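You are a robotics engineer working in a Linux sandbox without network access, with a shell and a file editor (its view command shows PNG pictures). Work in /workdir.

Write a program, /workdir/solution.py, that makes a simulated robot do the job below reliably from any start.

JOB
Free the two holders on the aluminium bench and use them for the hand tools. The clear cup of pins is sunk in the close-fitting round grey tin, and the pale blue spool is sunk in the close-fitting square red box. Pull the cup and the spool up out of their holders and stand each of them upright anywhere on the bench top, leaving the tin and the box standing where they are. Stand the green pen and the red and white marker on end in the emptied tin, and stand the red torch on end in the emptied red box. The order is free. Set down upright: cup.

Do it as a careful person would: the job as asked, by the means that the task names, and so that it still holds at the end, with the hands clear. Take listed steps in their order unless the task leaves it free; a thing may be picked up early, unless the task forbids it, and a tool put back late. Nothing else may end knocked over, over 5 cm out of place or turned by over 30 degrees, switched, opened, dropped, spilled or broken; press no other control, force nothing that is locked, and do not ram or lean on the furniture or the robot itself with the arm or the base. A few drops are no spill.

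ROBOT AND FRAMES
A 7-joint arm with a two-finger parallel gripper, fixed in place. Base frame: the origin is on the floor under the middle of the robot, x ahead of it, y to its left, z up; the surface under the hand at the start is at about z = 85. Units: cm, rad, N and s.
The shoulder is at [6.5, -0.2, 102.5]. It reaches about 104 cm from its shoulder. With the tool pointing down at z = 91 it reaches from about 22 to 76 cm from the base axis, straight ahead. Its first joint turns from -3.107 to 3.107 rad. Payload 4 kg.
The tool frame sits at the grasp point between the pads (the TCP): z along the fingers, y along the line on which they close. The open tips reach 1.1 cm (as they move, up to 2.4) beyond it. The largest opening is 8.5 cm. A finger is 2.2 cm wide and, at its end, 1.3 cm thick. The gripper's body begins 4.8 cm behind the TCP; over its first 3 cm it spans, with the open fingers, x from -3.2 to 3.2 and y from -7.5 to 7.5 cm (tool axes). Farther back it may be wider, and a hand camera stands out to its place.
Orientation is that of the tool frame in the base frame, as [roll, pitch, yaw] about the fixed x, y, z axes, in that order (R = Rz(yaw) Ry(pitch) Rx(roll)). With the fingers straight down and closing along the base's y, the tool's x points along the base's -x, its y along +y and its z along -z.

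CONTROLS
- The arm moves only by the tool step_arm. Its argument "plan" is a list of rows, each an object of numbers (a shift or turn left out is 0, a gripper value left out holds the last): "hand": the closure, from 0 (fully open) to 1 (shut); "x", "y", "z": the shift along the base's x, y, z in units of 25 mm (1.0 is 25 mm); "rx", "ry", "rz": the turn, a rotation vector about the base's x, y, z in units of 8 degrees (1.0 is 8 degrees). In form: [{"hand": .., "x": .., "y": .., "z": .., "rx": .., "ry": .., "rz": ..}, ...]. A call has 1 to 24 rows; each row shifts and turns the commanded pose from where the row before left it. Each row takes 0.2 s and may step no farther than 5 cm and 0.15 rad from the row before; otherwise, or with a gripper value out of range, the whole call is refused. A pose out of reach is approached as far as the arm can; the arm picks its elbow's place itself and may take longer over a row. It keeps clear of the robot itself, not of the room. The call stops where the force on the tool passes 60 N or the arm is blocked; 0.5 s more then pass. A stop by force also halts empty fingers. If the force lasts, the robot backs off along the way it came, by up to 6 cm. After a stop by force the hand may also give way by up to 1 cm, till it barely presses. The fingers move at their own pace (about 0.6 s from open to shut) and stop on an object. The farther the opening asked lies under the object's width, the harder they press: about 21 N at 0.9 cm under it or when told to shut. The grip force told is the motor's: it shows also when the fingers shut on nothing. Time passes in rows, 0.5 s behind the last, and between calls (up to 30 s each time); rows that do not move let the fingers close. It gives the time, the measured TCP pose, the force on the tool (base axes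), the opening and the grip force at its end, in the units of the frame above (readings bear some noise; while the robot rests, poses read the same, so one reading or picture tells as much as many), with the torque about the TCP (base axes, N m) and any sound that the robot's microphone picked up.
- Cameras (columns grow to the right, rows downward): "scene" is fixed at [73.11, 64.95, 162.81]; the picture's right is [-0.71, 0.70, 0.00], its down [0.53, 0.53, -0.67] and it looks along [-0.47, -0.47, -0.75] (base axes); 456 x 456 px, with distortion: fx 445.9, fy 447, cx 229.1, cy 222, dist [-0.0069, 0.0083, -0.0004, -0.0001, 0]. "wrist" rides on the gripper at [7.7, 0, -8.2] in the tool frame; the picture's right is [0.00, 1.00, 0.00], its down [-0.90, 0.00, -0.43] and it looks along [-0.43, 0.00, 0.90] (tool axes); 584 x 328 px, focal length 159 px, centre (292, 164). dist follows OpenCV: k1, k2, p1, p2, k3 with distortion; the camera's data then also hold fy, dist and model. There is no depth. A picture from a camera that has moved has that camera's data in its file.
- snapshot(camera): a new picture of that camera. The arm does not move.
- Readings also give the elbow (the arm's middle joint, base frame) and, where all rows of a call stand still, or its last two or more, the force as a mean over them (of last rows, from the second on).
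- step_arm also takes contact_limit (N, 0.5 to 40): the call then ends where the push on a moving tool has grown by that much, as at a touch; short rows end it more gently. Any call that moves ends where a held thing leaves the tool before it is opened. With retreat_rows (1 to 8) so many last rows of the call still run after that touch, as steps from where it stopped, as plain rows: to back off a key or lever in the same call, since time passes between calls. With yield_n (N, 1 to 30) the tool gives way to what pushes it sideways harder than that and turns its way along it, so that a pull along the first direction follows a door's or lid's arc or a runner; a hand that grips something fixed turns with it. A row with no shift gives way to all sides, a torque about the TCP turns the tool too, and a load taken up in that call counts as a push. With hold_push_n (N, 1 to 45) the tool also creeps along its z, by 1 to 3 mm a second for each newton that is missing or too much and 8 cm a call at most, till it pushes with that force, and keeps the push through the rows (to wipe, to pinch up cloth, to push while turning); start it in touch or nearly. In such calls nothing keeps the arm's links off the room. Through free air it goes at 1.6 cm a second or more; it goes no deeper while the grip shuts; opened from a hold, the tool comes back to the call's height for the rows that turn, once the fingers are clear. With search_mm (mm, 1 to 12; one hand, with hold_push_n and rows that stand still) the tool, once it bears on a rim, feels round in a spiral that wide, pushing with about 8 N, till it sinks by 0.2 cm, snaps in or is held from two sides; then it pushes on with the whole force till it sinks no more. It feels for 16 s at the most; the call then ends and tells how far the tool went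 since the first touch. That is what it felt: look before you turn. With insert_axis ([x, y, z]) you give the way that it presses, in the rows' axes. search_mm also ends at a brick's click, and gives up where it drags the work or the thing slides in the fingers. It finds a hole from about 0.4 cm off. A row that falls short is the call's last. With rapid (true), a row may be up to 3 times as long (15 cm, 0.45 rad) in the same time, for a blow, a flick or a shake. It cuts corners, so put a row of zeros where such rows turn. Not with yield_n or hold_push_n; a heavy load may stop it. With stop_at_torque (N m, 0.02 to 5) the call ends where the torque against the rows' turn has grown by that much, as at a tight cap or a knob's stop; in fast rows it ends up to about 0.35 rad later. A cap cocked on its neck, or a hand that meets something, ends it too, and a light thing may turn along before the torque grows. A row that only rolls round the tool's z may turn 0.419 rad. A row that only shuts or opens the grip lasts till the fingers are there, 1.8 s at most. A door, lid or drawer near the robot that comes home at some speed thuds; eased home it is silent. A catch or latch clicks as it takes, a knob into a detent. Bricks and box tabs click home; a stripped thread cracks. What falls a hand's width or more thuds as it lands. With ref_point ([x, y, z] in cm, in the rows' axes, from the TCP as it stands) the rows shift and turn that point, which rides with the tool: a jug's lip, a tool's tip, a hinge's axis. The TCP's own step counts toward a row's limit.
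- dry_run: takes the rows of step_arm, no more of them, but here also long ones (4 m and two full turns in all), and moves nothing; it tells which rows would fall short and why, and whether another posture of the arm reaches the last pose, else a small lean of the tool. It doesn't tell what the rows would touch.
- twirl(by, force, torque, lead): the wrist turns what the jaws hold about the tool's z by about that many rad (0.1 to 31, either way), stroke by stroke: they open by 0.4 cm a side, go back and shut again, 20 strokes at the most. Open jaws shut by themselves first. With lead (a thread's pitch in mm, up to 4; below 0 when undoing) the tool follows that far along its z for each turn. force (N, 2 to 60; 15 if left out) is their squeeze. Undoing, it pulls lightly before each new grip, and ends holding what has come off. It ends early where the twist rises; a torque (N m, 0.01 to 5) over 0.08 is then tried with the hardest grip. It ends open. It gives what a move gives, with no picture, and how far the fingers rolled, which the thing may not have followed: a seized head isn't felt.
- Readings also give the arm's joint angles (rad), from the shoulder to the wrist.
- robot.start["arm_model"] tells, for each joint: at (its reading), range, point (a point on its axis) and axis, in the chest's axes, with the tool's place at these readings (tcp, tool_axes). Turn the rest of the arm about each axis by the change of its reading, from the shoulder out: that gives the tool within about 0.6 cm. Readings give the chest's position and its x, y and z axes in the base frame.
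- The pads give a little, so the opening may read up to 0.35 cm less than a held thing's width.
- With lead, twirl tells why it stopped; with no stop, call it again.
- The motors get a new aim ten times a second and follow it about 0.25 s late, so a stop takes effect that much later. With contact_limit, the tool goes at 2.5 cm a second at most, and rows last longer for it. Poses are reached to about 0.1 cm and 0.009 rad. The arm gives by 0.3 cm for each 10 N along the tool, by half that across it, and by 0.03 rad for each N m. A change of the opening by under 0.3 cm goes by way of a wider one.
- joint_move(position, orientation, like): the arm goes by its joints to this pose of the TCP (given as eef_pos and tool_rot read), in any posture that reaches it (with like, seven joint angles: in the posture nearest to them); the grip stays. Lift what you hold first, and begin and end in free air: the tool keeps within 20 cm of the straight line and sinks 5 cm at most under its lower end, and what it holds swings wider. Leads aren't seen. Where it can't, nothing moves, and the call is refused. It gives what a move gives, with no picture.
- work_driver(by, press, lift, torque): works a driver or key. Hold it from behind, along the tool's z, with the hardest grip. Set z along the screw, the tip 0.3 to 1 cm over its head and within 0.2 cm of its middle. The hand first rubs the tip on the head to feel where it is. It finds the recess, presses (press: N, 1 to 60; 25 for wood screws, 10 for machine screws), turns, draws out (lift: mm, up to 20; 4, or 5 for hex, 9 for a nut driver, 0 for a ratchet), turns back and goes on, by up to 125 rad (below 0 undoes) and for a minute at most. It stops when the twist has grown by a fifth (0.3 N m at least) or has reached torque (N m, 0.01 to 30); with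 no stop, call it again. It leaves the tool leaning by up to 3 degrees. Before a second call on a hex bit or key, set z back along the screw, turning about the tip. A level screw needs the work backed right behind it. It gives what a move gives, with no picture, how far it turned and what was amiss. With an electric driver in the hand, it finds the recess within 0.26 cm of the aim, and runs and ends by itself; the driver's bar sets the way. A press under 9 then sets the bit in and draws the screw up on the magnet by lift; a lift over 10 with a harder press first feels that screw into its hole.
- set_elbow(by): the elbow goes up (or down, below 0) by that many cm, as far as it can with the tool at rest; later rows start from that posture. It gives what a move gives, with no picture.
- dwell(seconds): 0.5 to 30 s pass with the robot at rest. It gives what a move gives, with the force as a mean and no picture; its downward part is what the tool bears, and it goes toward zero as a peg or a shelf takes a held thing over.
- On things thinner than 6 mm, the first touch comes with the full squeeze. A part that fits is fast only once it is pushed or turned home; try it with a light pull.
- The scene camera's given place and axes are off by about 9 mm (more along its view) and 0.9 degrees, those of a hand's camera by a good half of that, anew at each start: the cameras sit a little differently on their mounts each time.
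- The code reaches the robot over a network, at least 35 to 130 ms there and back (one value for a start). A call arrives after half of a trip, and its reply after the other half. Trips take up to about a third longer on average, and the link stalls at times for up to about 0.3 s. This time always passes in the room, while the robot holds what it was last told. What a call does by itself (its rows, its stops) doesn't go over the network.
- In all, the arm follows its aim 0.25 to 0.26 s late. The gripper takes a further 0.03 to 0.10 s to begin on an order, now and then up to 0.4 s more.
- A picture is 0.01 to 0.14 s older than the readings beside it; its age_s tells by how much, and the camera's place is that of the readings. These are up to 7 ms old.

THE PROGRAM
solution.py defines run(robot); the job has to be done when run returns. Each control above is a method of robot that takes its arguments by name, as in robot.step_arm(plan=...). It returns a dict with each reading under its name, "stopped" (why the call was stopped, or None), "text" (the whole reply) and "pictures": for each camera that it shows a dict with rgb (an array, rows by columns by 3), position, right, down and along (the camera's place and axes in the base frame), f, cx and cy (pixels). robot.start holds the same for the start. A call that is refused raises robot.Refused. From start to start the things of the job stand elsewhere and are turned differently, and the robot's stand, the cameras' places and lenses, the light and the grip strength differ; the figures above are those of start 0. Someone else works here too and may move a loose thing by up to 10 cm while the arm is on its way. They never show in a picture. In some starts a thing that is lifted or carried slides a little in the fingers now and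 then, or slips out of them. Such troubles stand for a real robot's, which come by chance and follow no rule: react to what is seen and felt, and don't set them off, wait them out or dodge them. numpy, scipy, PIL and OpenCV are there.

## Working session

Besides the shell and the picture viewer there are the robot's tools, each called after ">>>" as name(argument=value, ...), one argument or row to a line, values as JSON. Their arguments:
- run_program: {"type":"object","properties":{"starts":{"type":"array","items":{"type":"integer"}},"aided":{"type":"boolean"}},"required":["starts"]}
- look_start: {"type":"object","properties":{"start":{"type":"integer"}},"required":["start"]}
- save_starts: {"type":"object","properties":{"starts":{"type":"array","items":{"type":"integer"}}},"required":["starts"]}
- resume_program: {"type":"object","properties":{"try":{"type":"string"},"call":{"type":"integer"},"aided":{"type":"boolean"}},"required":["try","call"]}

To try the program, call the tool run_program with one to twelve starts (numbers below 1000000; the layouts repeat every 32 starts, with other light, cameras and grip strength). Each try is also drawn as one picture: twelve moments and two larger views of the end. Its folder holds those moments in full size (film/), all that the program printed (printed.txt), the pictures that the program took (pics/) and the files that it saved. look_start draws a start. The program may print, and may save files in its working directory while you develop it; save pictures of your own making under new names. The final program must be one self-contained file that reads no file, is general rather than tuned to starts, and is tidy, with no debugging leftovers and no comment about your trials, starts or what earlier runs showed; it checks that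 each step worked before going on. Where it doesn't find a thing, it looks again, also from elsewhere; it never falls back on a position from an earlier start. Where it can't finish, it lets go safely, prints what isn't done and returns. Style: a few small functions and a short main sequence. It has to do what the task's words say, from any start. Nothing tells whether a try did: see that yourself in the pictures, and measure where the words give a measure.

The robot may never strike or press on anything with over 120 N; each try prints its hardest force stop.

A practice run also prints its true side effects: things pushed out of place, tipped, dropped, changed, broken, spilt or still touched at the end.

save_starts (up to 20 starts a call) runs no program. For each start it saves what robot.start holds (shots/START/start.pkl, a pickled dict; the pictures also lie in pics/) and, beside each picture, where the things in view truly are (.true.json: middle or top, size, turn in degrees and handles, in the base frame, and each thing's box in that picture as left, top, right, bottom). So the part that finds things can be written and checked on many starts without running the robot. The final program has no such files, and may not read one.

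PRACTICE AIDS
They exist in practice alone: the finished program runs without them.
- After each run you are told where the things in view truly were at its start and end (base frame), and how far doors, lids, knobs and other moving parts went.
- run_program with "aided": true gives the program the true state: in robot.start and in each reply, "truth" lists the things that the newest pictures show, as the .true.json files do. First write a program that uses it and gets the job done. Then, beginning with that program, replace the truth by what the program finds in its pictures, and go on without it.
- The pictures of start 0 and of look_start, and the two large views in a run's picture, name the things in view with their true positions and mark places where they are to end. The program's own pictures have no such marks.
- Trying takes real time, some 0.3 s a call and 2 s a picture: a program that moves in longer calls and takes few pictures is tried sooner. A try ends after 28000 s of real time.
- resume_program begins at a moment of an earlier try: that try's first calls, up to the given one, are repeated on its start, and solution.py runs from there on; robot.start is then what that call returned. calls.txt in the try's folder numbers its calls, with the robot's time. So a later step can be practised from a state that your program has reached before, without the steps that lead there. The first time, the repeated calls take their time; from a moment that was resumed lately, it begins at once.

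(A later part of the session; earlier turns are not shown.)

View /workdir/runs/029_start103/film.png

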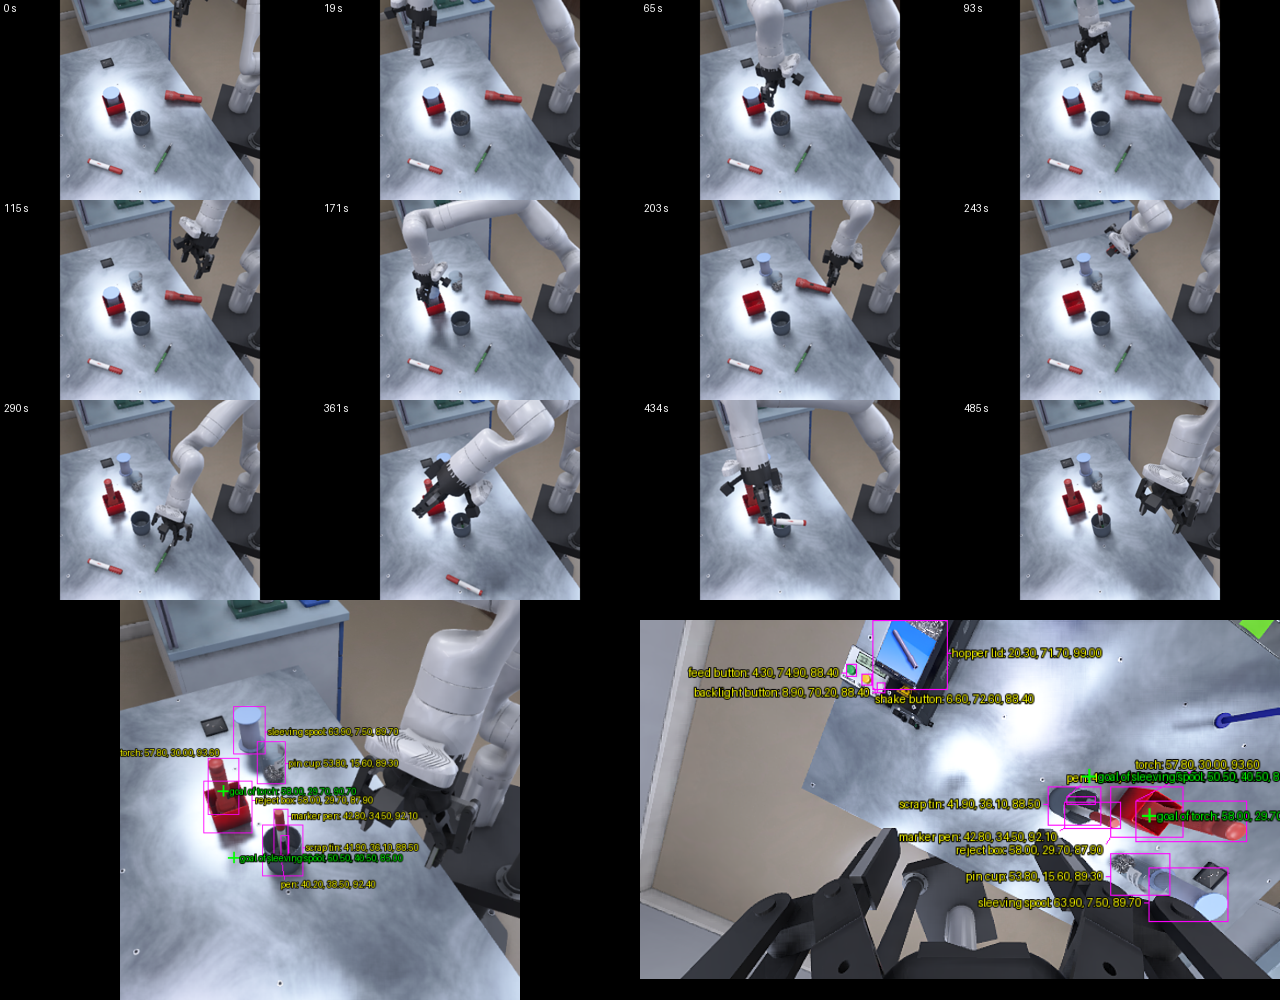

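View /workdir/runs/029_start105/film.png

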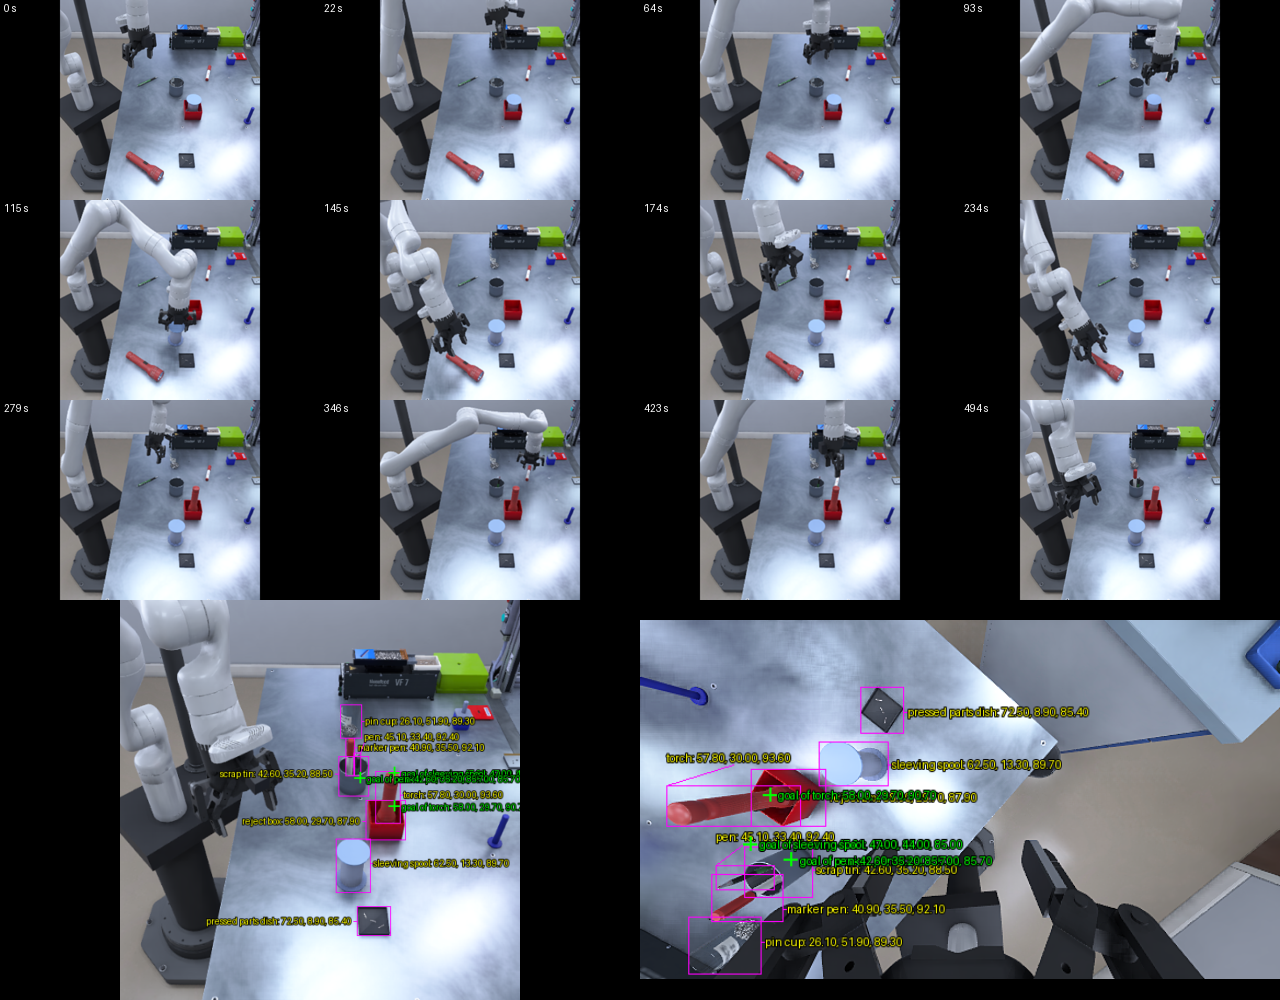

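View /workdir/runs/029_start106/film.png

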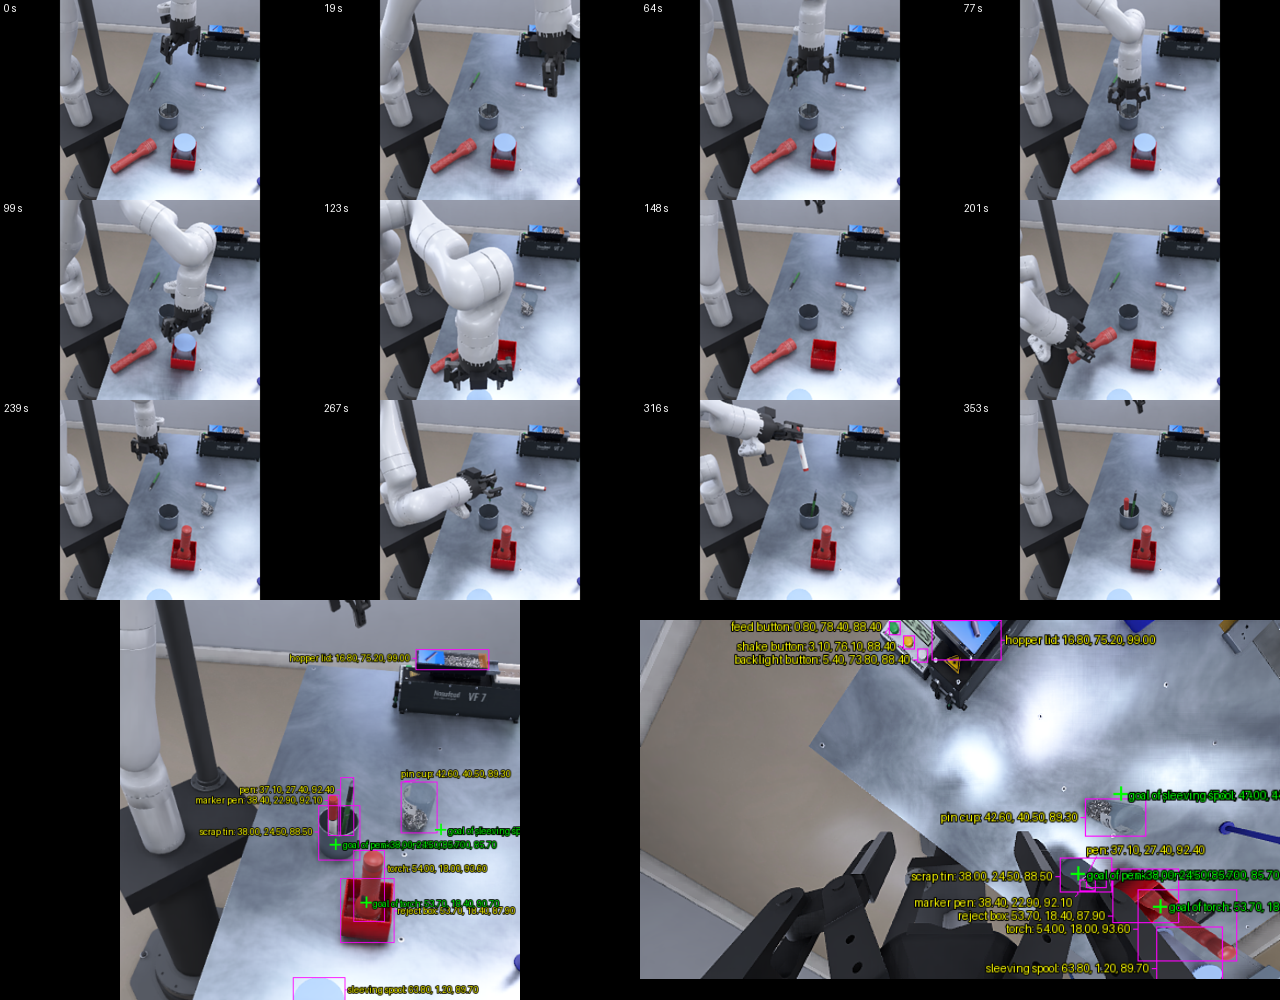

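```bash
cd /workdir; ls runs/029_start103 runs/029_start103/pics | head -80; sed -n 1,60p runs/029_start103/calls.txt | cut -c1-200
```

```text
runs/029_start103:
calls.txt
film
film.png
pics
printed.txt
solution.py

runs/029_start103/pics:
000_scene.json
000_scene.png
000_wrist.json
000_wrist.png
006_wrist.json
006_wrist.png
009_wrist.json
009_wrist.png
012_wrist.json
012_wrist.png
015_wrist.json
015_wrist.png
018_wrist.json
018_wrist.png
020_wrist.json
020_wrist.png
027_wrist.json
027_wrist.png
031_wrist.json
031_wrist.png
042_wrist.json
042_wrist.png
051_wrist.json
051_wrist.png
054_wrist.json
054_wrist.png
056_wrist.json
056_wrist.png
058_wrist.json
058_wrist.png
061_wrist.json
061_wrist.png
063_wrist.json
063_wrist.png
069_wrist.json
069_wrist.png
073_wrist.json
073_wrist.png
084_wrist.json
084_wrist.png
089_wrist.json
089_wrist.png
092_wrist.json
092_wrist.png
097_wrist.json
097_wrist.png
101_wrist.json
101_wrist.png
104_wrist.json
104_wrist.png
109_wrist.json
109_wrist.png
120_wrist.json
120_wrist.png
130_wrist.json
130_wrist.png
137_wrist.json
137_wrist.png
141_wrist.json
141_wrist.png
145_wrist.json
145_wrist.png
152_wrist.json
152_wrist.png
162_wrist.json
162_wrist.png
171_wrist.json
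171_wrist.png
174_wrist.json
174_wrist.png
178_wrist.json
1 0.8 s step_arm
2 4.1 s joint_move
3 7.3 s joint_move
4 10.4 s joint_move
5 10.6 s snapshot
6 13.3 s joint_move
7 13.4 s snapshot
8 16.3 s joint_move
9 18.4 s joint_move
10 18.5 s snapshot
11 21.3 s joint_move
12 21.5 s snapshot
13 24.6 s joint_move
14 24.7 s snapshot
15 27.4 s joint_move
16 27.6 s snapshot
17 58.4 s joint_move
18 61.5 s joint_move
19 64.6 s joint_move
20 65.5 s step_arm
21 65.6 s snapshot
22 67.4 s step_arm
23 71.1 s step_arm
24 71.2 s snapshot
25 73.0 s step_arm
26 75.8 s step_arm
27 77.8 s step_arm
28 82.7 s step_arm
29 86.8 s step_arm
30 87.9 s step_arm
31 89.3 s step_arm
32 90.4 s step_arm
33 90.5 s snapshot
34 93.4 s dwell
35 94.3 s step_arm
36 95.1 s step_arm
37 98.4 s joint_move
38 101.5 s joint_move
39 104.8 s joint_move
40 105.0 s snapshot
41 107.1 s joint_move
42 107.2 s snapshot
43 110.5 s joint_move
44 110.6 s snapshot
45 112.5 s joint_move
46 112.8 s snapshot
47 115.2 s joint_move
48 115.3 s snapshot
49 117.6 s joint_move
50 117.7 s snapshot
51 151.0 s joint_move
52 154.4 s joint_move
53 157.8 s joint_move
54 158.6 s step_arm
55 158.8 s snapshot
56 160.5 s step_arm
57 164.1 s step_arm
58 164.2 s snapshot
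59 165.9 s step_arm
60 168.8 s step_arm
```

```bash
cd /workdir && ls runs/029_start106/pics | grep png | tr '\n' ' '; echo; grep -n -E "snapshot|dwell" runs/029_start106/calls.txt | head -22 | tr '\n' ';'; echo; grep -n dwell runs/029_start10[35]/calls.txt; ls runs/029_start103/film runs/029_start105/film | tr '\n' ' '; echo; sed -n 140,156p runs/029_start103/calls.txt | tr '\n' ';'; echo; sed -n 52,72p runs/029_start105/calls.txt | tr '\n' ';'
```

```text
000_scene.png 000_wrist.png 006_wrist.png 009_wrist.png 011_wrist.png 014_wrist.png 017_wrist.png 020_wrist.png 027_wrist.png 031_wrist.png 042_wrist.png 046_wrist.png 050_wrist.png 061_wrist.png 070_wrist.png 072_wrist.png 076_wrist.png 078_wrist.png 080_wrist.png 083_wrist.png 088_wrist.png 092_wrist.png 096_wrist.png 106_wrist.png 116_wrist.png 122_wrist.png 125_wrist.png 130_wrist.png 137_wrist.png 148_wrist.png 154_wrist.png 158_wrist.png 162_wrist.png 169_wrist.png 179_wrist.png 183_wrist.png 185_wrist.png 188_wrist.png 190_wrist.png 192_wrist.png 195_wrist.png 
5:5 10.3 s snapshot;7:7 13.1 s snapshot;9:9 16.3 s snapshot;11:11 19.3 s snapshot;14:14 24.3 s snapshot;16:16 27.9 s snapshot;21:21 65.3 s snapshot;24:24 70.8 s snapshot;33:33 89.0 s snapshot;36:36 93.5 s snapshot;39:39 99.0 s snapshot;48:48 119.5 s snapshot;49:49 122.5 s dwell;55:55 134.1 s snapshot;57:57 136.3 s snapshot;60:60 140.7 s snapshot;62:62 142.8 s snapshot;64:64 145.4 s snapshot;66:66 147.8 s snapshot;70:70 184.8 s snapshot;73:73 190.9 s snapshot;77:77 197.6 s snapshot;
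runs/029_start103/calls.txt:34:34 93.4 s dwell
runs/029_start103/calls.txt:153:153 360.9 s dwell
runs/029_start105/calls.txt:65:65 160.4 s dwell
runs/029_start105/calls.txt:153:153 356.4 s dwell
runs/029_start103/film: 00_0s.png 01_19s.png 02_65s.png 03_93s.png 04_115s.png 05_171s.png 06_203s.png 07_243s.png 08_290s.png 09_361s.png 10_434s.png 11_485s.png  runs/029_start105/film: 00_0s.png 01_22s.png 02_64s.png 03_93s.png 04_115s.png 05_145s.png 06_174s.png 07_234s.png 08_279s.png 09_346s.png 10_423s.png 11_494s.png 
140 339.4 s joint_move;141 340.7 s joint_move;142 341.6 s step_arm;143 341.7 s snapshot;144 343.8 s step_arm;145 347.4 s step_arm;146 347.6 s snapshot;147 349.2 s step_arm;148 351.9 s step_arm;149 353.7 s step_arm;150 353.8 s snapshot;151 355.8 s step_arm;152 358.3 s joint_move;153 360.9 s dwell;154 361.7 s step_arm;155 363.2 s step_arm;156 366.6 s joint_move;
52 136.0 s joint_move;53 139.1 s joint_move;54 142.2 s joint_move;55 143.0 s step_arm;56 143.1 s snapshot;57 145.2 s step_arm;58 148.8 s step_arm;59 148.9 s snapshot;60 150.8 s step_arm;61 153.5 s step_arm;62 155.5 s step_arm;63 155.6 s snapshot;64 157.8 s step_arm;65 160.4 s dwell;66 161.7 s step_arm;67 163.1 s step_arm;68 166.0 s joint_move;69 168.7 s joint_move;70 171.5 s joint_move;71 174.2 s joint_move;72 174.3 s snapshot;
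```

View /workdir/runs/029_start103/pics/042_wrist.png

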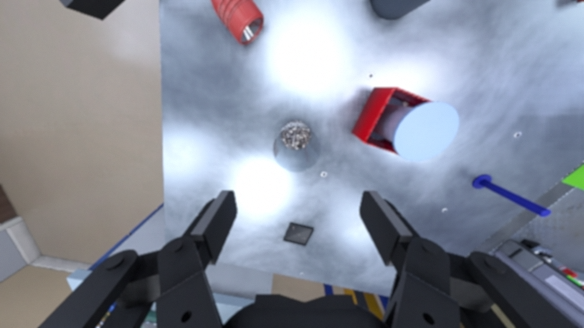

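View /workdir/runs/029_start106/pics/061_wrist.png

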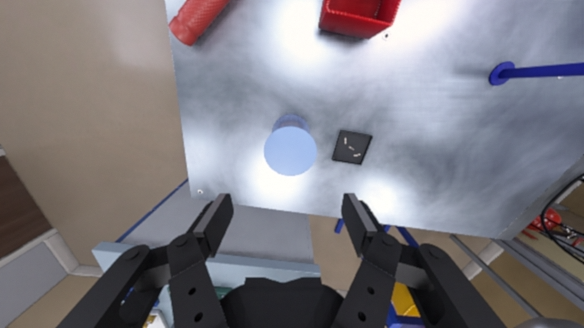

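>>> run_program(
  starts=[115,116,117,118,120,121,122,123,124,125,126,127],
)

```text
start 115: the program ran to its end; ended at 336 s after 158 calls; force stops 0; side effects: none; picture: runs/030_start115/film.png
truly, at the start (base frame, cm): pin cup middle [42.0, 34.9, 89.7], turned -45.0 degrees; aluminium bench top top [39.9, 44.0, 85.0], turned -45.0 degrees; sleeving spool middle [57.5, 29.3, 90.1], turned -45.0 degrees; marker pen middle [29.8, 45.9, 85.9], turned -76.0 degrees; scrap tin middle [42.0, 34.9, 88.5], turned -45.0 degrees; pen middle [11.6, 31.4, 85.5], turned -43.0 degrees; torch middle [52.0, 4.3, 87.2], turned 86.0 degrees; reject box middle [57.5, 29.3, 87.9], turned -45.0 degrees
truly, at the end (base frame, cm): pin cup middle [36.8, 54.4, 89.3], turned -28.0 degrees; aluminium bench top top [39.9, 44.0, 85.0], turned -45.0 degrees; sleeving spool middle [57.4, 41.8, 89.7], turned -35.0 degrees; marker pen middle [41.1, 35.8, 92.1], turned -29.0 degrees; scrap tin middle [42.3, 34.8, 88.5], turned -47.0 degrees; pen middle [45.0, 33.4, 92.4], turned -29.0 degrees; torch middle [57.7, 29.1, 93.6], turned 113.0 degrees; reject box middle [57.5, 29.3, 87.9], turned -45.0 degrees; pressed parts dish middle [65.4, 8.9, 85.4], turned -45.0 degrees
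truly, parts that move: hopper lid turns from 0 (shut) to 112 (open) degrees: -0 at the start, -0 to -0 on the way, -0 at the end; backlight button slides from 0 (shut) to 4 (open) mm: -0 at the start, -0 to -0 on the way, -0 at the end; shake button slides from 0 (shut) to 4 (open) mm: -0 at the start, -0 to -0 on the way, -0 at the end; feed button slides from 0 (shut) to 4 (open) mm: -0 at the start, -0 to -0 on the way, -0 at the end
Done.

start 116: the program ran to its end; ended at 295 s after 152 calls; force stops 0; side effects: none; picture: runs/030_start116/film.png
truly, at the start (base frame, cm): pin cup middle [37.4, 33.3, 89.7], turned -45.0 degrees; aluminium bench top top [47.0, 36.9, 85.0], turned -45.0 degrees; sleeving spool middle [53.0, 27.7, 90.1], turned -45.0 degrees; marker pen middle [45.1, 47.0, 85.9], turned 84.0 degrees; scrap tin middle [37.4, 33.3, 88.5], turned -45.0 degrees; pen middle [16.3, 46.2, 85.5], turned -69.0 degrees; torch middle [41.6, 2.6, 87.2], turned -115.0 degrees; reject box middle [53.0, 27.7, 87.9], turned -45.0 degrees; hopper lid middle [16.8, 68.2, 99.0], turned to -0.0 degrees (shut 0.0, open 112.0); backlight button middle [5.4, 66.7, 88.4], slid to -0.0 (shut 0.0, open 0.4); shake button middle [3.1, 69.0, 88.4], slid to -0.0 (shut 0.0, open 0.4); feed button middle [0.8, 71.3, 88.4], slid to -0.0 (shut 0.0, open 0.4)
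truly, at the end (base frame, cm): pin cup middle [30.2, 46.0, 89.3], turned -29.0 degrees; aluminium bench top top [47.0, 36.9, 85.0], turned -45.0 degrees; sleeving spool middle [59.2, 38.6, 89.7], turned -40.0 degrees; marker pen middle [37.7, 32.7, 92.1], turned 127.0 degrees; scrap tin middle [36.6, 34.5, 88.5], turned -48.0 degrees; pen middle [35.2, 37.1, 92.5], turned 120.0 degrees; torch middle [52.6, 27.9, 93.6], turned -36.0 degrees; reject box middle [53.0, 27.7, 87.9], turned -45.0 degrees; hopper lid middle [16.8, 68.2, 99.0], turned to -0.0 degrees (shut 0.0, open 112.0); backlight button middle [5.4, 66.7, 88.4], slid to -0.0 (shut 0.0, open 0.4); shake button middle [3.1, 69.0, 88.4], slid to -0.0 (shut 0.0, open 0.4); feed button middle [0.8, 71.3, 88.4], slid to -0.0 (shut 0.0, open 0.4)
truly, parts that move: hopper lid turns from 0 (shut) to 112 (open) degrees: -0 at the start, -0 to -0 on the way, -0 at the end; backlight button slides from 0 (shut) to 4 (open) mm: -0 at the start, -0 to -0 on the way, -0 at the end; shake button slides from 0 (shut) to 4 (open) mm: -0 at the start, -0 to -0 on the way, -0 at the end; feed button slides from 0 (shut) to 4 (open) mm: -0 at the start, -0 to -0 on the way, -0 at the end
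Done.

start 117: the program ran to its end; ended at 299 s after 152 calls; force stops 0; side effects: none; picture: runs/030_start117/film.png
truly, at the start (base frame, cm): pin cup middle [53.1, 31.9, 89.7], turned -45.0 degrees; aluminium bench top top [50.5, 40.5, 85.0], turned -45.0 degrees; sleeving spool middle [68.6, 26.3, 90.1], turned -45.0 degrees; marker pen middle [28.0, 41.6, 85.9], turned 68.0 degrees; scrap tin middle [53.1, 31.9, 88.5], turned -45.0 degrees; pen middle [29.2, 31.9, 85.5], turned 31.0 degrees; torch middle [45.6, 7.7, 87.2], turned -94.0 degrees; reject box middle [68.6, 26.3, 87.9], turned -45.0 degrees
truly, at the end (base frame, cm): pin cup middle [44.5, 40.9, 89.3], turned -32.0 degrees; sleeving spool middle [65.0, 40.2, 89.7], turned -32.0 degrees; marker pen middle [53.6, 31.0, 92.1], turned 109.0 degrees; scrap tin middle [52.9, 32.5, 88.5], turned -46.0 degrees; pen middle [52.4, 35.5, 92.4], turned 105.0 degrees; torch middle [68.4, 25.9, 93.6], turned 39.0 degrees; reject box middle [68.6, 26.3, 87.9], turned -45.0 degrees; hopper lid middle [20.3, 71.7, 99.0], turned to -0.0 degrees (shut 0.0, open 112.0); backlight button middle [8.9, 70.2, 88.4], slid to -0.0 (shut 0.0, open 0.4); shake button middle [6.6, 72.6, 88.4], slid to -0.0 (shut 0.0, open 0.4); feed button middle [4.3, 74.9, 88.4], slid to -0.0 (shut 0.0, open 0.4)
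truly, parts that move: hopper lid turns from 0 (shut) to 112 (open) degrees: -0 at the start, -0 to -0 on the way, -0 at the end; backlight button slides from 0 (shut) to 4 (open) mm: -0 at the start, -0 to -0 on the way, -0 at the end; feed button slides from 0 (shut) to 4 (open) mm: -0 at the start, -0 to -0 on the way, -0 at the end; shake button slides from 0 (shut) to 4 (open) mm: -0 at the start, -0 to -0 on the way, -0 at the end
Done.

start 118: the program ran to its end; ended at 353 s after 175 calls; force stops 0; side effects: none; picture: runs/030_start118/film.png
truly, at the start (base frame, cm): pin cup middle [36.4, 41.4, 89.7], turned -45.0 degrees; aluminium bench top top [50.6, 40.4, 85.0], turned -45.0 degrees; sleeving spool middle [52.0, 35.7, 90.1], turned -45.0 degrees; marker pen middle [19.6, 56.9, 85.9], turned -104.0 degrees; scrap tin middle [36.4, 41.4, 88.5], turned -45.0 degrees; pen middle [25.7, 50.1, 85.5], turned -118.0 degrees; torch middle [59.7, 7.1, 87.2], turned -55.0 degrees; reject box middle [52.0, 35.7, 87.9], turned -45.0 degrees
truly, at the end (base frame, cm): pin cup middle [19.3, 31.2, 89.3], turned -24.0 degrees; aluminium bench top top [50.6, 40.4, 85.0], turned -45.0 degrees; sleeving spool middle [64.9, 29.4, 89.7], turned -58.0 degrees; marker pen middle [36.9, 40.5, 92.1], turned 122.0 degrees; scrap tin middle [36.1, 41.9, 88.5], turned -46.0 degrees; pen middle [34.6, 44.4, 92.4], turned 113.0 degrees; torch middle [51.9, 35.6, 93.6], turned -21.0 degrees; reject box middle [52.1, 35.6, 87.9], turned -45.0 degrees; pressed parts dish middle [76.0, 5.3, 85.4], turned -45.0 degrees
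truly, parts that move: hopper lid turns from 0 (shut) to 112 (open) degrees: -0 at the start, -0 to -0 on the way, -0 at the end; backlight button slides from 0 (shut) to 4 (open) mm: -0 at the start, -0 to -0 on the way, -0 at the end; shake button slides from 0 (shut) to 4 (open) mm: -0 at the start, -0 to -0 on the way, -0 at the end; feed button slides from 0 (shut) to 4 (open) mm: -0 at the start, -0 to -0 on the way, -0 at the end
pen: it slipped out of the fingers
Done.

start 120: the program ran to its end; ended at 453 s after 212 calls; force stops 0; side effects: none; picture: runs/030_start120/film.png
truly, at the start (base frame, cm): pin cup middle [37.8, 32.9, 89.7], turned -45.0 degrees; aluminium bench top top [43.5, 40.5, 85.0], turned -45.0 degrees; sleeving spool middle [53.4, 27.2, 90.1], turned -45.0 degrees; marker pen middle [7.7, 42.2, 85.9], turned -121.0 degrees; scrap tin middle [37.8, 32.9, 88.5], turned -45.0 degrees; pen middle [34.9, 54.0, 85.5], turned 159.0 degrees; torch middle [22.6, 19.1, 87.2], turned 32.0 degrees; reject box middle [53.4, 27.2, 87.9], turned -45.0 degrees; pressed parts dish middle [68.9, 5.3, 85.4], turned -45.0 degrees
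truly, at the end (base frame, cm): pin cup middle [37.8, 20.6, 89.3], turned -58.0 degrees; aluminium bench top top [43.5, 40.5, 85.0], turned -45.0 degrees; sleeving spool middle [47.4, 5.3, 89.7], turned -68.0 degrees; marker pen middle [38.3, 32.2, 92.1], turned 123.0 degrees; scrap tin middle [37.4, 33.7, 88.5], turned -44.0 degrees; pen middle [36.0, 36.4, 92.4], turned 121.0 degrees; torch middle [53.5, 27.3, 93.6], turned 114.0 degrees; reject box middle [53.4, 27.2, 87.9], turned -45.0 degrees; hopper lid middle [13.3, 71.7, 99.0], turned to -0.0 degrees (shut 0.0, open 112.0)
truly, parts that move: hopper lid turns from 0 (shut) to 112 (open) degrees: -0 at the start, -0 to -0 on the way, -0 at the end; shake button slides from 0 (shut) to 4 (open) mm: -0 at the start, -0 to -0 on the way, -0 at the end; feed button slides from 0 (shut) to 4 (open) mm: -0 at the start, -0 to -0 on the way, -0 at the end; backlight button slides from 0 (shut) to 4 (open) mm: -0 at the start, -0 to -0 on the way, -0 at the end
pen: the fingers met something
marker: the arm fell short
Done.

start 121: the program ran to its end; ended at 293 s after 146 calls; force stops 0; side effects: none; picture: runs/030_start121/film.png
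truly, at the start (base frame, cm): pin cup middle [33.3, 26.2, 89.7], turned -45.0 degrees; aluminium bench top top [40.0, 44.0, 85.0], turned -45.0 degrees; sleeving spool middle [48.9, 20.6, 90.1], turned -45.0 degrees; marker pen middle [22.8, 34.5, 85.9], turned 128.0 degrees; scrap tin middle [33.3, 26.2, 88.5], turned -45.0 degrees; pen middle [14.8, 28.9, 85.5], turned 114.0 degrees; torch middle [45.0, -0.1, 87.2], turned -170.0 degrees; reject box middle [48.9, 20.6, 87.9], turned -45.0 degrees; hopper lid middle [9.8, 75.2, 99.0], turned to -0.0 degrees (shut 0.0, open 112.0); backlight button middle [-1.6, 73.8, 88.4], slid to -0.0 (shut 0.0, open 0.4)
truly, at the end (base frame, cm): pin cup middle [36.2, 14.1, 89.3], turned -64.0 degrees; aluminium bench top top [40.0, 44.0, 85.0], turned -45.0 degrees; sleeving spool middle [65.4, 25.1, 89.7], turned -49.0 degrees; marker pen middle [33.3, 25.6, 92.1], turned 107.0 degrees; scrap tin middle [33.0, 26.6, 88.5], turned -47.0 degrees; pen middle [31.4, 29.2, 92.4], turned 116.0 degrees; torch middle [49.0, 20.3, 93.6], turned 119.0 degrees; reject box middle [48.9, 20.6, 87.9], turned -45.0 degrees; hopper lid middle [9.8, 75.2, 99.0], turned to -0.0 degrees (shut 0.0, open 112.0); backlight button middle [-1.6, 73.8, 88.4], slid to -0.0 (shut 0.0, open 0.4); shake button middle [-4.0, 76.1, 88.4], slid to -0.0 (shut 0.0, open 0.4); feed button middle [-6.3, 78.4, 88.4], slid to -0.0 (shut 0.0, open 0.4)
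truly, parts that move: hopper lid turns from 0 (shut) to 112 (open) degrees: -0 at the start, -0 to -0 on the way, -0 at the end; backlight button slides from 0 (shut) to 4 (open) mm: -0 at the start, -0 to -0 on the way, -0 at the end; shake button slides from 0 (shut) to 4 (open) mm: -0 at the start, -0 to -0 on the way, -0 at the end; feed button slides from 0 (shut) to 4 (open) mm: -0 at the start, -0 to -0 on the way, -0 at the end
Done.

start 122: the program ran to its end; ended at 427 s after 193 calls; force stops 0; side effects: sleeve spool tipped; red box was pushed out of place; picture: runs/030_start122/film.png
truly, at the start (base frame, cm): pin cup middle [52.2, 31.0, 89.7], turned -45.0 degrees; aluminium bench top top [50.5, 40.5, 85.0], turned -45.0 degrees; sleeving spool middle [67.7, 25.3, 90.1], turned -45.0 degrees; marker pen middle [54.1, 45.1, 85.9], turned -102.0 degrees; scrap tin middle [52.2, 31.0, 88.5], turned -45.0 degrees; pen middle [25.1, 42.6, 85.5], turned -122.0 degrees; torch middle [32.8, 17.4, 87.2], turned -179.0 degrees; reject box middle [67.7, 25.3, 87.9], turned -45.0 degrees; hopper lid middle [20.3, 71.7, 99.0], turned to -0.0 degrees (shut 0.0, open 112.0)
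truly, at the end (base frame, cm): pin cup middle [58.1, 8.8, 89.3], turned -69.0 degrees; aluminium bench top top [50.5, 40.5, 85.0], turned -45.0 degrees; sleeving spool middle [97.3, 35.1, 88.4], turned 9.0 degrees; marker pen middle [50.8, 31.6, 92.1], turned -13.0 degrees; scrap tin middle [52.3, 30.9, 88.5], turned -45.0 degrees; pen middle [54.9, 29.3, 92.4], turned -27.0 degrees; torch middle [69.9, 22.1, 93.6], turned 25.0 degrees; reject box middle [70.1, 21.9, 87.9], turned -80.0 degrees; hopper lid middle [20.3, 71.7, 99.0], turned to -0.0 degrees (shut 0.0, open 112.0)
truly, parts that move: hopper lid turns from 0 (shut) to 112 (open) degrees: -0 at the start, -0 to -0 on the way, -0 at the end; backlight button slides from 0 (shut) to 4 (open) mm: -0 at the start, -0 to -0 on the way, -0 at the end; shake button slides from 0 (shut) to 4 (open) mm: -0 at the start, -0 to -0 on the way, -0 at the end; feed button slides from 0 (shut) to 4 (open) mm: -0 at the start, -0 to -0 on the way, -0 at the end
cup: the tin was not seen in its place
spool: it slipped out of the fingers
pen: it slipped out of the fingers
Not put in place: spool.

start 123: the program ran to its end; ended at 298 s after 149 calls; force stops 0; side effects: none; picture: runs/030_start123/film.png
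truly, at the start (base frame, cm): pin cup middle [48.9, 34.8, 89.7], turned -45.0 degrees; aluminium bench top top [47.0, 44.0, 85.0], turned -45.0 degrees; sleeving spool middle [64.5, 29.1, 90.1], turned -45.0 degrees; marker pen middle [23.5, 59.9, 85.9], turned -87.0 degrees; scrap tin middle [48.9, 34.8, 88.5], turned -45.0 degrees; pen middle [22.4, 26.7, 85.5], turned 89.0 degrees; torch middle [63.4, -0.6, 87.2], turned 78.0 degrees; reject box middle [64.5, 29.1, 87.9], turned -45.0 degrees; pressed parts dish middle [72.5, 8.8, 85.4], turned -45.0 degrees
truly, at the end (base frame, cm): pin cup middle [49.0, 11.8, 89.3], turned -69.0 degrees; aluminium bench top top [47.0, 44.0, 85.0], turned -45.0 degrees; sleeving spool middle [64.5, 41.6, 89.7], turned -36.0 degrees; marker pen middle [49.1, 33.6, 92.1], turned 107.0 degrees; scrap tin middle [48.7, 35.1, 88.5], turned -45.0 degrees; pen middle [47.3, 37.7, 92.4], turned 114.0 degrees; torch middle [64.2, 29.0, 93.6], turned 39.0 degrees; reject box middle [64.5, 29.1, 87.9], turned -45.0 degrees; hopper lid middle [16.8, 75.2, 99.0], turned to -0.0 degrees (shut 0.0, open 112.0); backlight button middle [5.4, 73.8, 88.4], slid to -0.0 (shut 0.0, open 0.4); shake button middle [3.1, 76.1, 88.4], slid to -0.0 (shut 0.0, open 0.4); feed button middle [0.8, 78.4, 88.4], slid to -0.0 (shut 0.0, open 0.4)
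truly, parts that move: hopper lid turns from 0 (shut) to 112 (open) degrees: -0 at the start, -0 to -0 on the way, -0 at the end; shake button slides from 0 (shut) to 4 (open) mm: -0 at the start, -0 to -0 on the way, -0 at the end; feed button slides from 0 (shut) to 4 (open) mm: -0 at the start, -0 to -0 on the way, -0 at the end; backlight button slides from 0 (shut) to 4 (open) mm: -0 at the start, -0 to -0 on the way, -0 at the end
Done.

start 124: the program ran to its end; ended at 640 s after 289 calls; force stops 0; side effects: none; picture: runs/030_start124/film.png
truly, at the start (base frame, cm): pin cup middle [43.4, 41.5, 89.7], turned -45.0 degrees; aluminium bench top top [50.5, 47.5, 85.0], turned -45.0 degrees; sleeving spool middle [59.0, 35.8, 90.1], turned -45.0 degrees; marker pen middle [26.5, 71.9, 85.9], turned -88.0 degrees; scrap tin middle [43.4, 41.5, 88.5], turned -45.0 degrees; pen middle [23.4, 51.8, 85.5], turned 152.0 degrees; torch middle [25.0, 29.7, 87.2], turned 104.0 degrees; reject box middle [59.0, 35.8, 87.9], turned -45.0 degrees
truly, at the end (base frame, cm): pin cup middle [49.4, 19.3, 89.3], turned -69.0 degrees; aluminium bench top top [50.5, 47.5, 85.0], turned -45.0 degrees; sleeving spool middle [64.4, 16.5, 89.7], turned -64.0 degrees; marker pen middle [42.4, 41.8, 92.1], turned -45.0 degrees; scrap tin middle [44.0, 41.1, 88.5], turned -45.0 degrees; pen middle [46.4, 39.4, 92.4], turned -31.0 degrees; torch middle [59.0, 35.5, 93.6], turned 34.0 degrees; reject box middle [59.0, 35.8, 87.9], turned -45.0 degrees; pressed parts dish middle [76.0, 12.4, 85.4], turned -45.0 degrees
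truly, parts that move: hopper lid turns from 0 (shut) to 112 (open) degrees: -0 at the start, -0 to -0 on the way, -0 at the end; backlight button slides from 0 (shut) to 4 (open) mm: -0 at the start, -0 to -0 on the way, -0 at the end; shake button slides from 0 (shut) to 4 (open) mm: -0 at the start, -0 to -0 on the way, -0 at the end
cup: the tin was not seen in its place
spool: the box was not seen in its place
torch: the arm fell short
marker: it seems to have shifted in the fingers, so it is laid down and taken anew
marker: it slipped out of the fingers
Done.

start 125: the program ran to its end; ended at 510 s after 231 calls; force stops 0; side effects: none; picture: runs/030_start125/film.png
truly, at the start (base frame, cm): pin cup middle [45.0, 30.9, 89.7], turned -45.0 degrees; aluminium bench top top [50.5, 47.5, 85.0], turned -45.0 degrees; sleeving spool middle [60.6, 25.3, 90.1], turned -45.0 degrees; marker pen middle [55.8, 51.1, 85.9], turned 12.0 degrees; scrap tin middle [45.0, 30.9, 88.5], turned -45.0 degrees; pen middle [25.8, 28.1, 85.5], turned 40.0 degrees; torch middle [53.3, 2.0, 87.2], turned -155.0 degrees; reject box middle [60.6, 25.3, 87.9], turned -45.0 degrees
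truly, at the end (base frame, cm): pin cup middle [33.2, 50.7, 89.3], turned -16.0 degrees; aluminium bench top top [50.5, 47.5, 85.0], turned -45.0 degrees; sleeving spool middle [60.3, 37.7, 89.7], turned -38.0 degrees; marker pen middle [45.4, 29.8, 92.1], turned 108.0 degrees; scrap tin middle [44.6, 31.5, 88.5], turned -47.0 degrees; pen middle [42.9, 33.9, 92.5], turned 113.0 degrees; torch middle [60.6, 25.0, 93.6], turned 102.0 degrees; reject box middle [60.4, 25.3, 87.9], turned -45.0 degrees; hopper lid middle [20.3, 78.8, 99.0], turned to -0.0 degrees (shut 0.0, open 112.0)
truly, parts that move: hopper lid turns from 0 (shut) to 112 (open) degrees: -0 at the start, -0 to -0 on the way, -0 at the end; backlight button slides from 0 (shut) to 4 (open) mm: -0 at the start, -0 to -0 on the way, -0 at the end; feed button slides from 0 (shut) to 4 (open) mm: -0 at the start, -0 to -0 on the way, -0 at the end
cup: the tin was not seen in its place
pen: it slipped out of the fingers
marker: its top end is hard to get at, so it is laid down and taken anew
Done.

start 126: the program ran to its end; ended at 439 s after 203 calls; force stops 0; side effects: none; picture: runs/030_start126/film.png
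truly, at the start (base frame, cm): pin cup middle [48.2, 29.6, 89.7], turned -45.0 degrees; aluminium bench top top [47.0, 44.0, 85.0], turned -45.0 degrees; sleeving spool middle [63.8, 23.9, 90.1], turned -45.0 degrees; marker pen middle [19.7, 48.6, 85.9], turned 107.0 degrees; scrap tin middle [48.2, 29.6, 88.5], turned -45.0 degrees; pen middle [38.4, 34.3, 85.5], turned -155.0 degrees; torch middle [38.7, 9.2, 87.2], turned 13.0 degrees; reject box middle [63.8, 23.9, 87.9], turned -45.0 degrees
truly, at the end (base frame, cm): pin cup middle [59.7, 9.5, 89.3], turned -70.0 degrees; aluminium bench top top [47.0, 44.0, 85.0], turned -45.0 degrees; sleeving spool middle [49.7, 51.0, 89.7], turned -36.0 degrees; marker pen middle [48.3, 28.5, 92.1], turned 96.0 degrees; scrap tin middle [48.1, 30.0, 88.5], turned -48.0 degrees; pen middle [47.3, 33.0, 92.4], turned 108.0 degrees; torch middle [63.8, 23.4, 93.6], turned 112.0 degrees; reject box middle [63.7, 23.8, 87.9], turned -45.0 degrees; hopper lid middle [16.8, 75.2, 99.0], turned to -0.0 degrees (shut 0.0, open 112.0)
truly, parts that move: hopper lid turns from 0 (shut) to 112 (open) degrees: -0 at the start, -0 to -0 on the way, -0 at the end; backlight button slides from 0 (shut) to 4 (open) mm: -0 at the start, -0 to -0 on the way, -0 at the end; shake button slides from 0 (shut) to 4 (open) mm: -0 at the start, -0 to -0 on the way, -0 at the end; feed button slides from 0 (shut) to 4 (open) mm: -0 at the start, -0 to -0 on the way, -0 at the end
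cup: the tin was not seen in its place
spool: it slipped out of the fingers
Done.

start 127: the program ran to its end; ended at 328 s after 160 calls; force stops 0; side effects: none; picture: runs/030_start127/film.png
truly, at the start (base frame, cm): pin cup middle [38.7, 24.6, 89.7], turned -45.0 degrees; aluminium bench top top [43.5, 40.5, 85.0], turned -45.0 degrees; sleeving spool middle [54.2, 18.9, 90.1], turned -45.0 degrees; marker pen middle [10.2, 36.1, 85.9], turned 58.0 degrees; scrap tin middle [38.7, 24.6, 88.5], turned -45.0 degrees; pen middle [20.6, 20.7, 85.5], turned 33.0 degrees; torch middle [38.2, 11.6, 87.2], turned 34.0 degrees; reject box middle [54.2, 18.9, 87.9], turned -45.0 degrees
truly, at the end (base frame, cm): pin cup middle [26.7, 36.8, 89.3], turned -21.0 degrees; aluminium bench top top [43.5, 40.5, 85.0], turned -45.0 degrees; sleeving spool middle [54.1, 38.7, 89.7], turned -27.0 degrees; marker pen middle [39.1, 23.6, 92.1], turned 108.0 degrees; scrap tin middle [38.5, 25.2, 88.5], turned -48.0 degrees; pen middle [37.9, 28.2, 92.4], turned 101.0 degrees; torch middle [54.1, 18.8, 93.6], turned 100.0 degrees; reject box middle [54.2, 18.9, 87.9], turned -45.0 degrees; hopper lid middle [13.3, 71.7, 99.0], turned to -0.0 degrees (shut 0.0, open 112.0); backlight button middle [1.9, 70.2, 88.4], slid to -0.0 (shut 0.0, open 0.4); shake button middle [-0.5, 72.5, 88.4], slid to -0.0 (shut 0.0, open 0.4); feed button middle [-2.8, 74.9, 88.4], slid to -0.0 (shut 0.0, open 0.4)
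truly, parts that move: shake button slides from 0 (shut) to 4 (open) mm: -0 at the start, -0 to -0 on the way, -0 at the end; hopper lid turns from 0 (shut) to 112 (open) degrees: -0 at the start, -0 to -0 on the way, -0 at the end; backlight button slides from 0 (shut) to 4 (open) mm: -0 at the start, -0 to -0 on the way, -0 at the end; feed button slides from 0 (shut) to 4 (open) mm: -0 at the start, -0 to -0 on the way, -0 at the end
Done.
```

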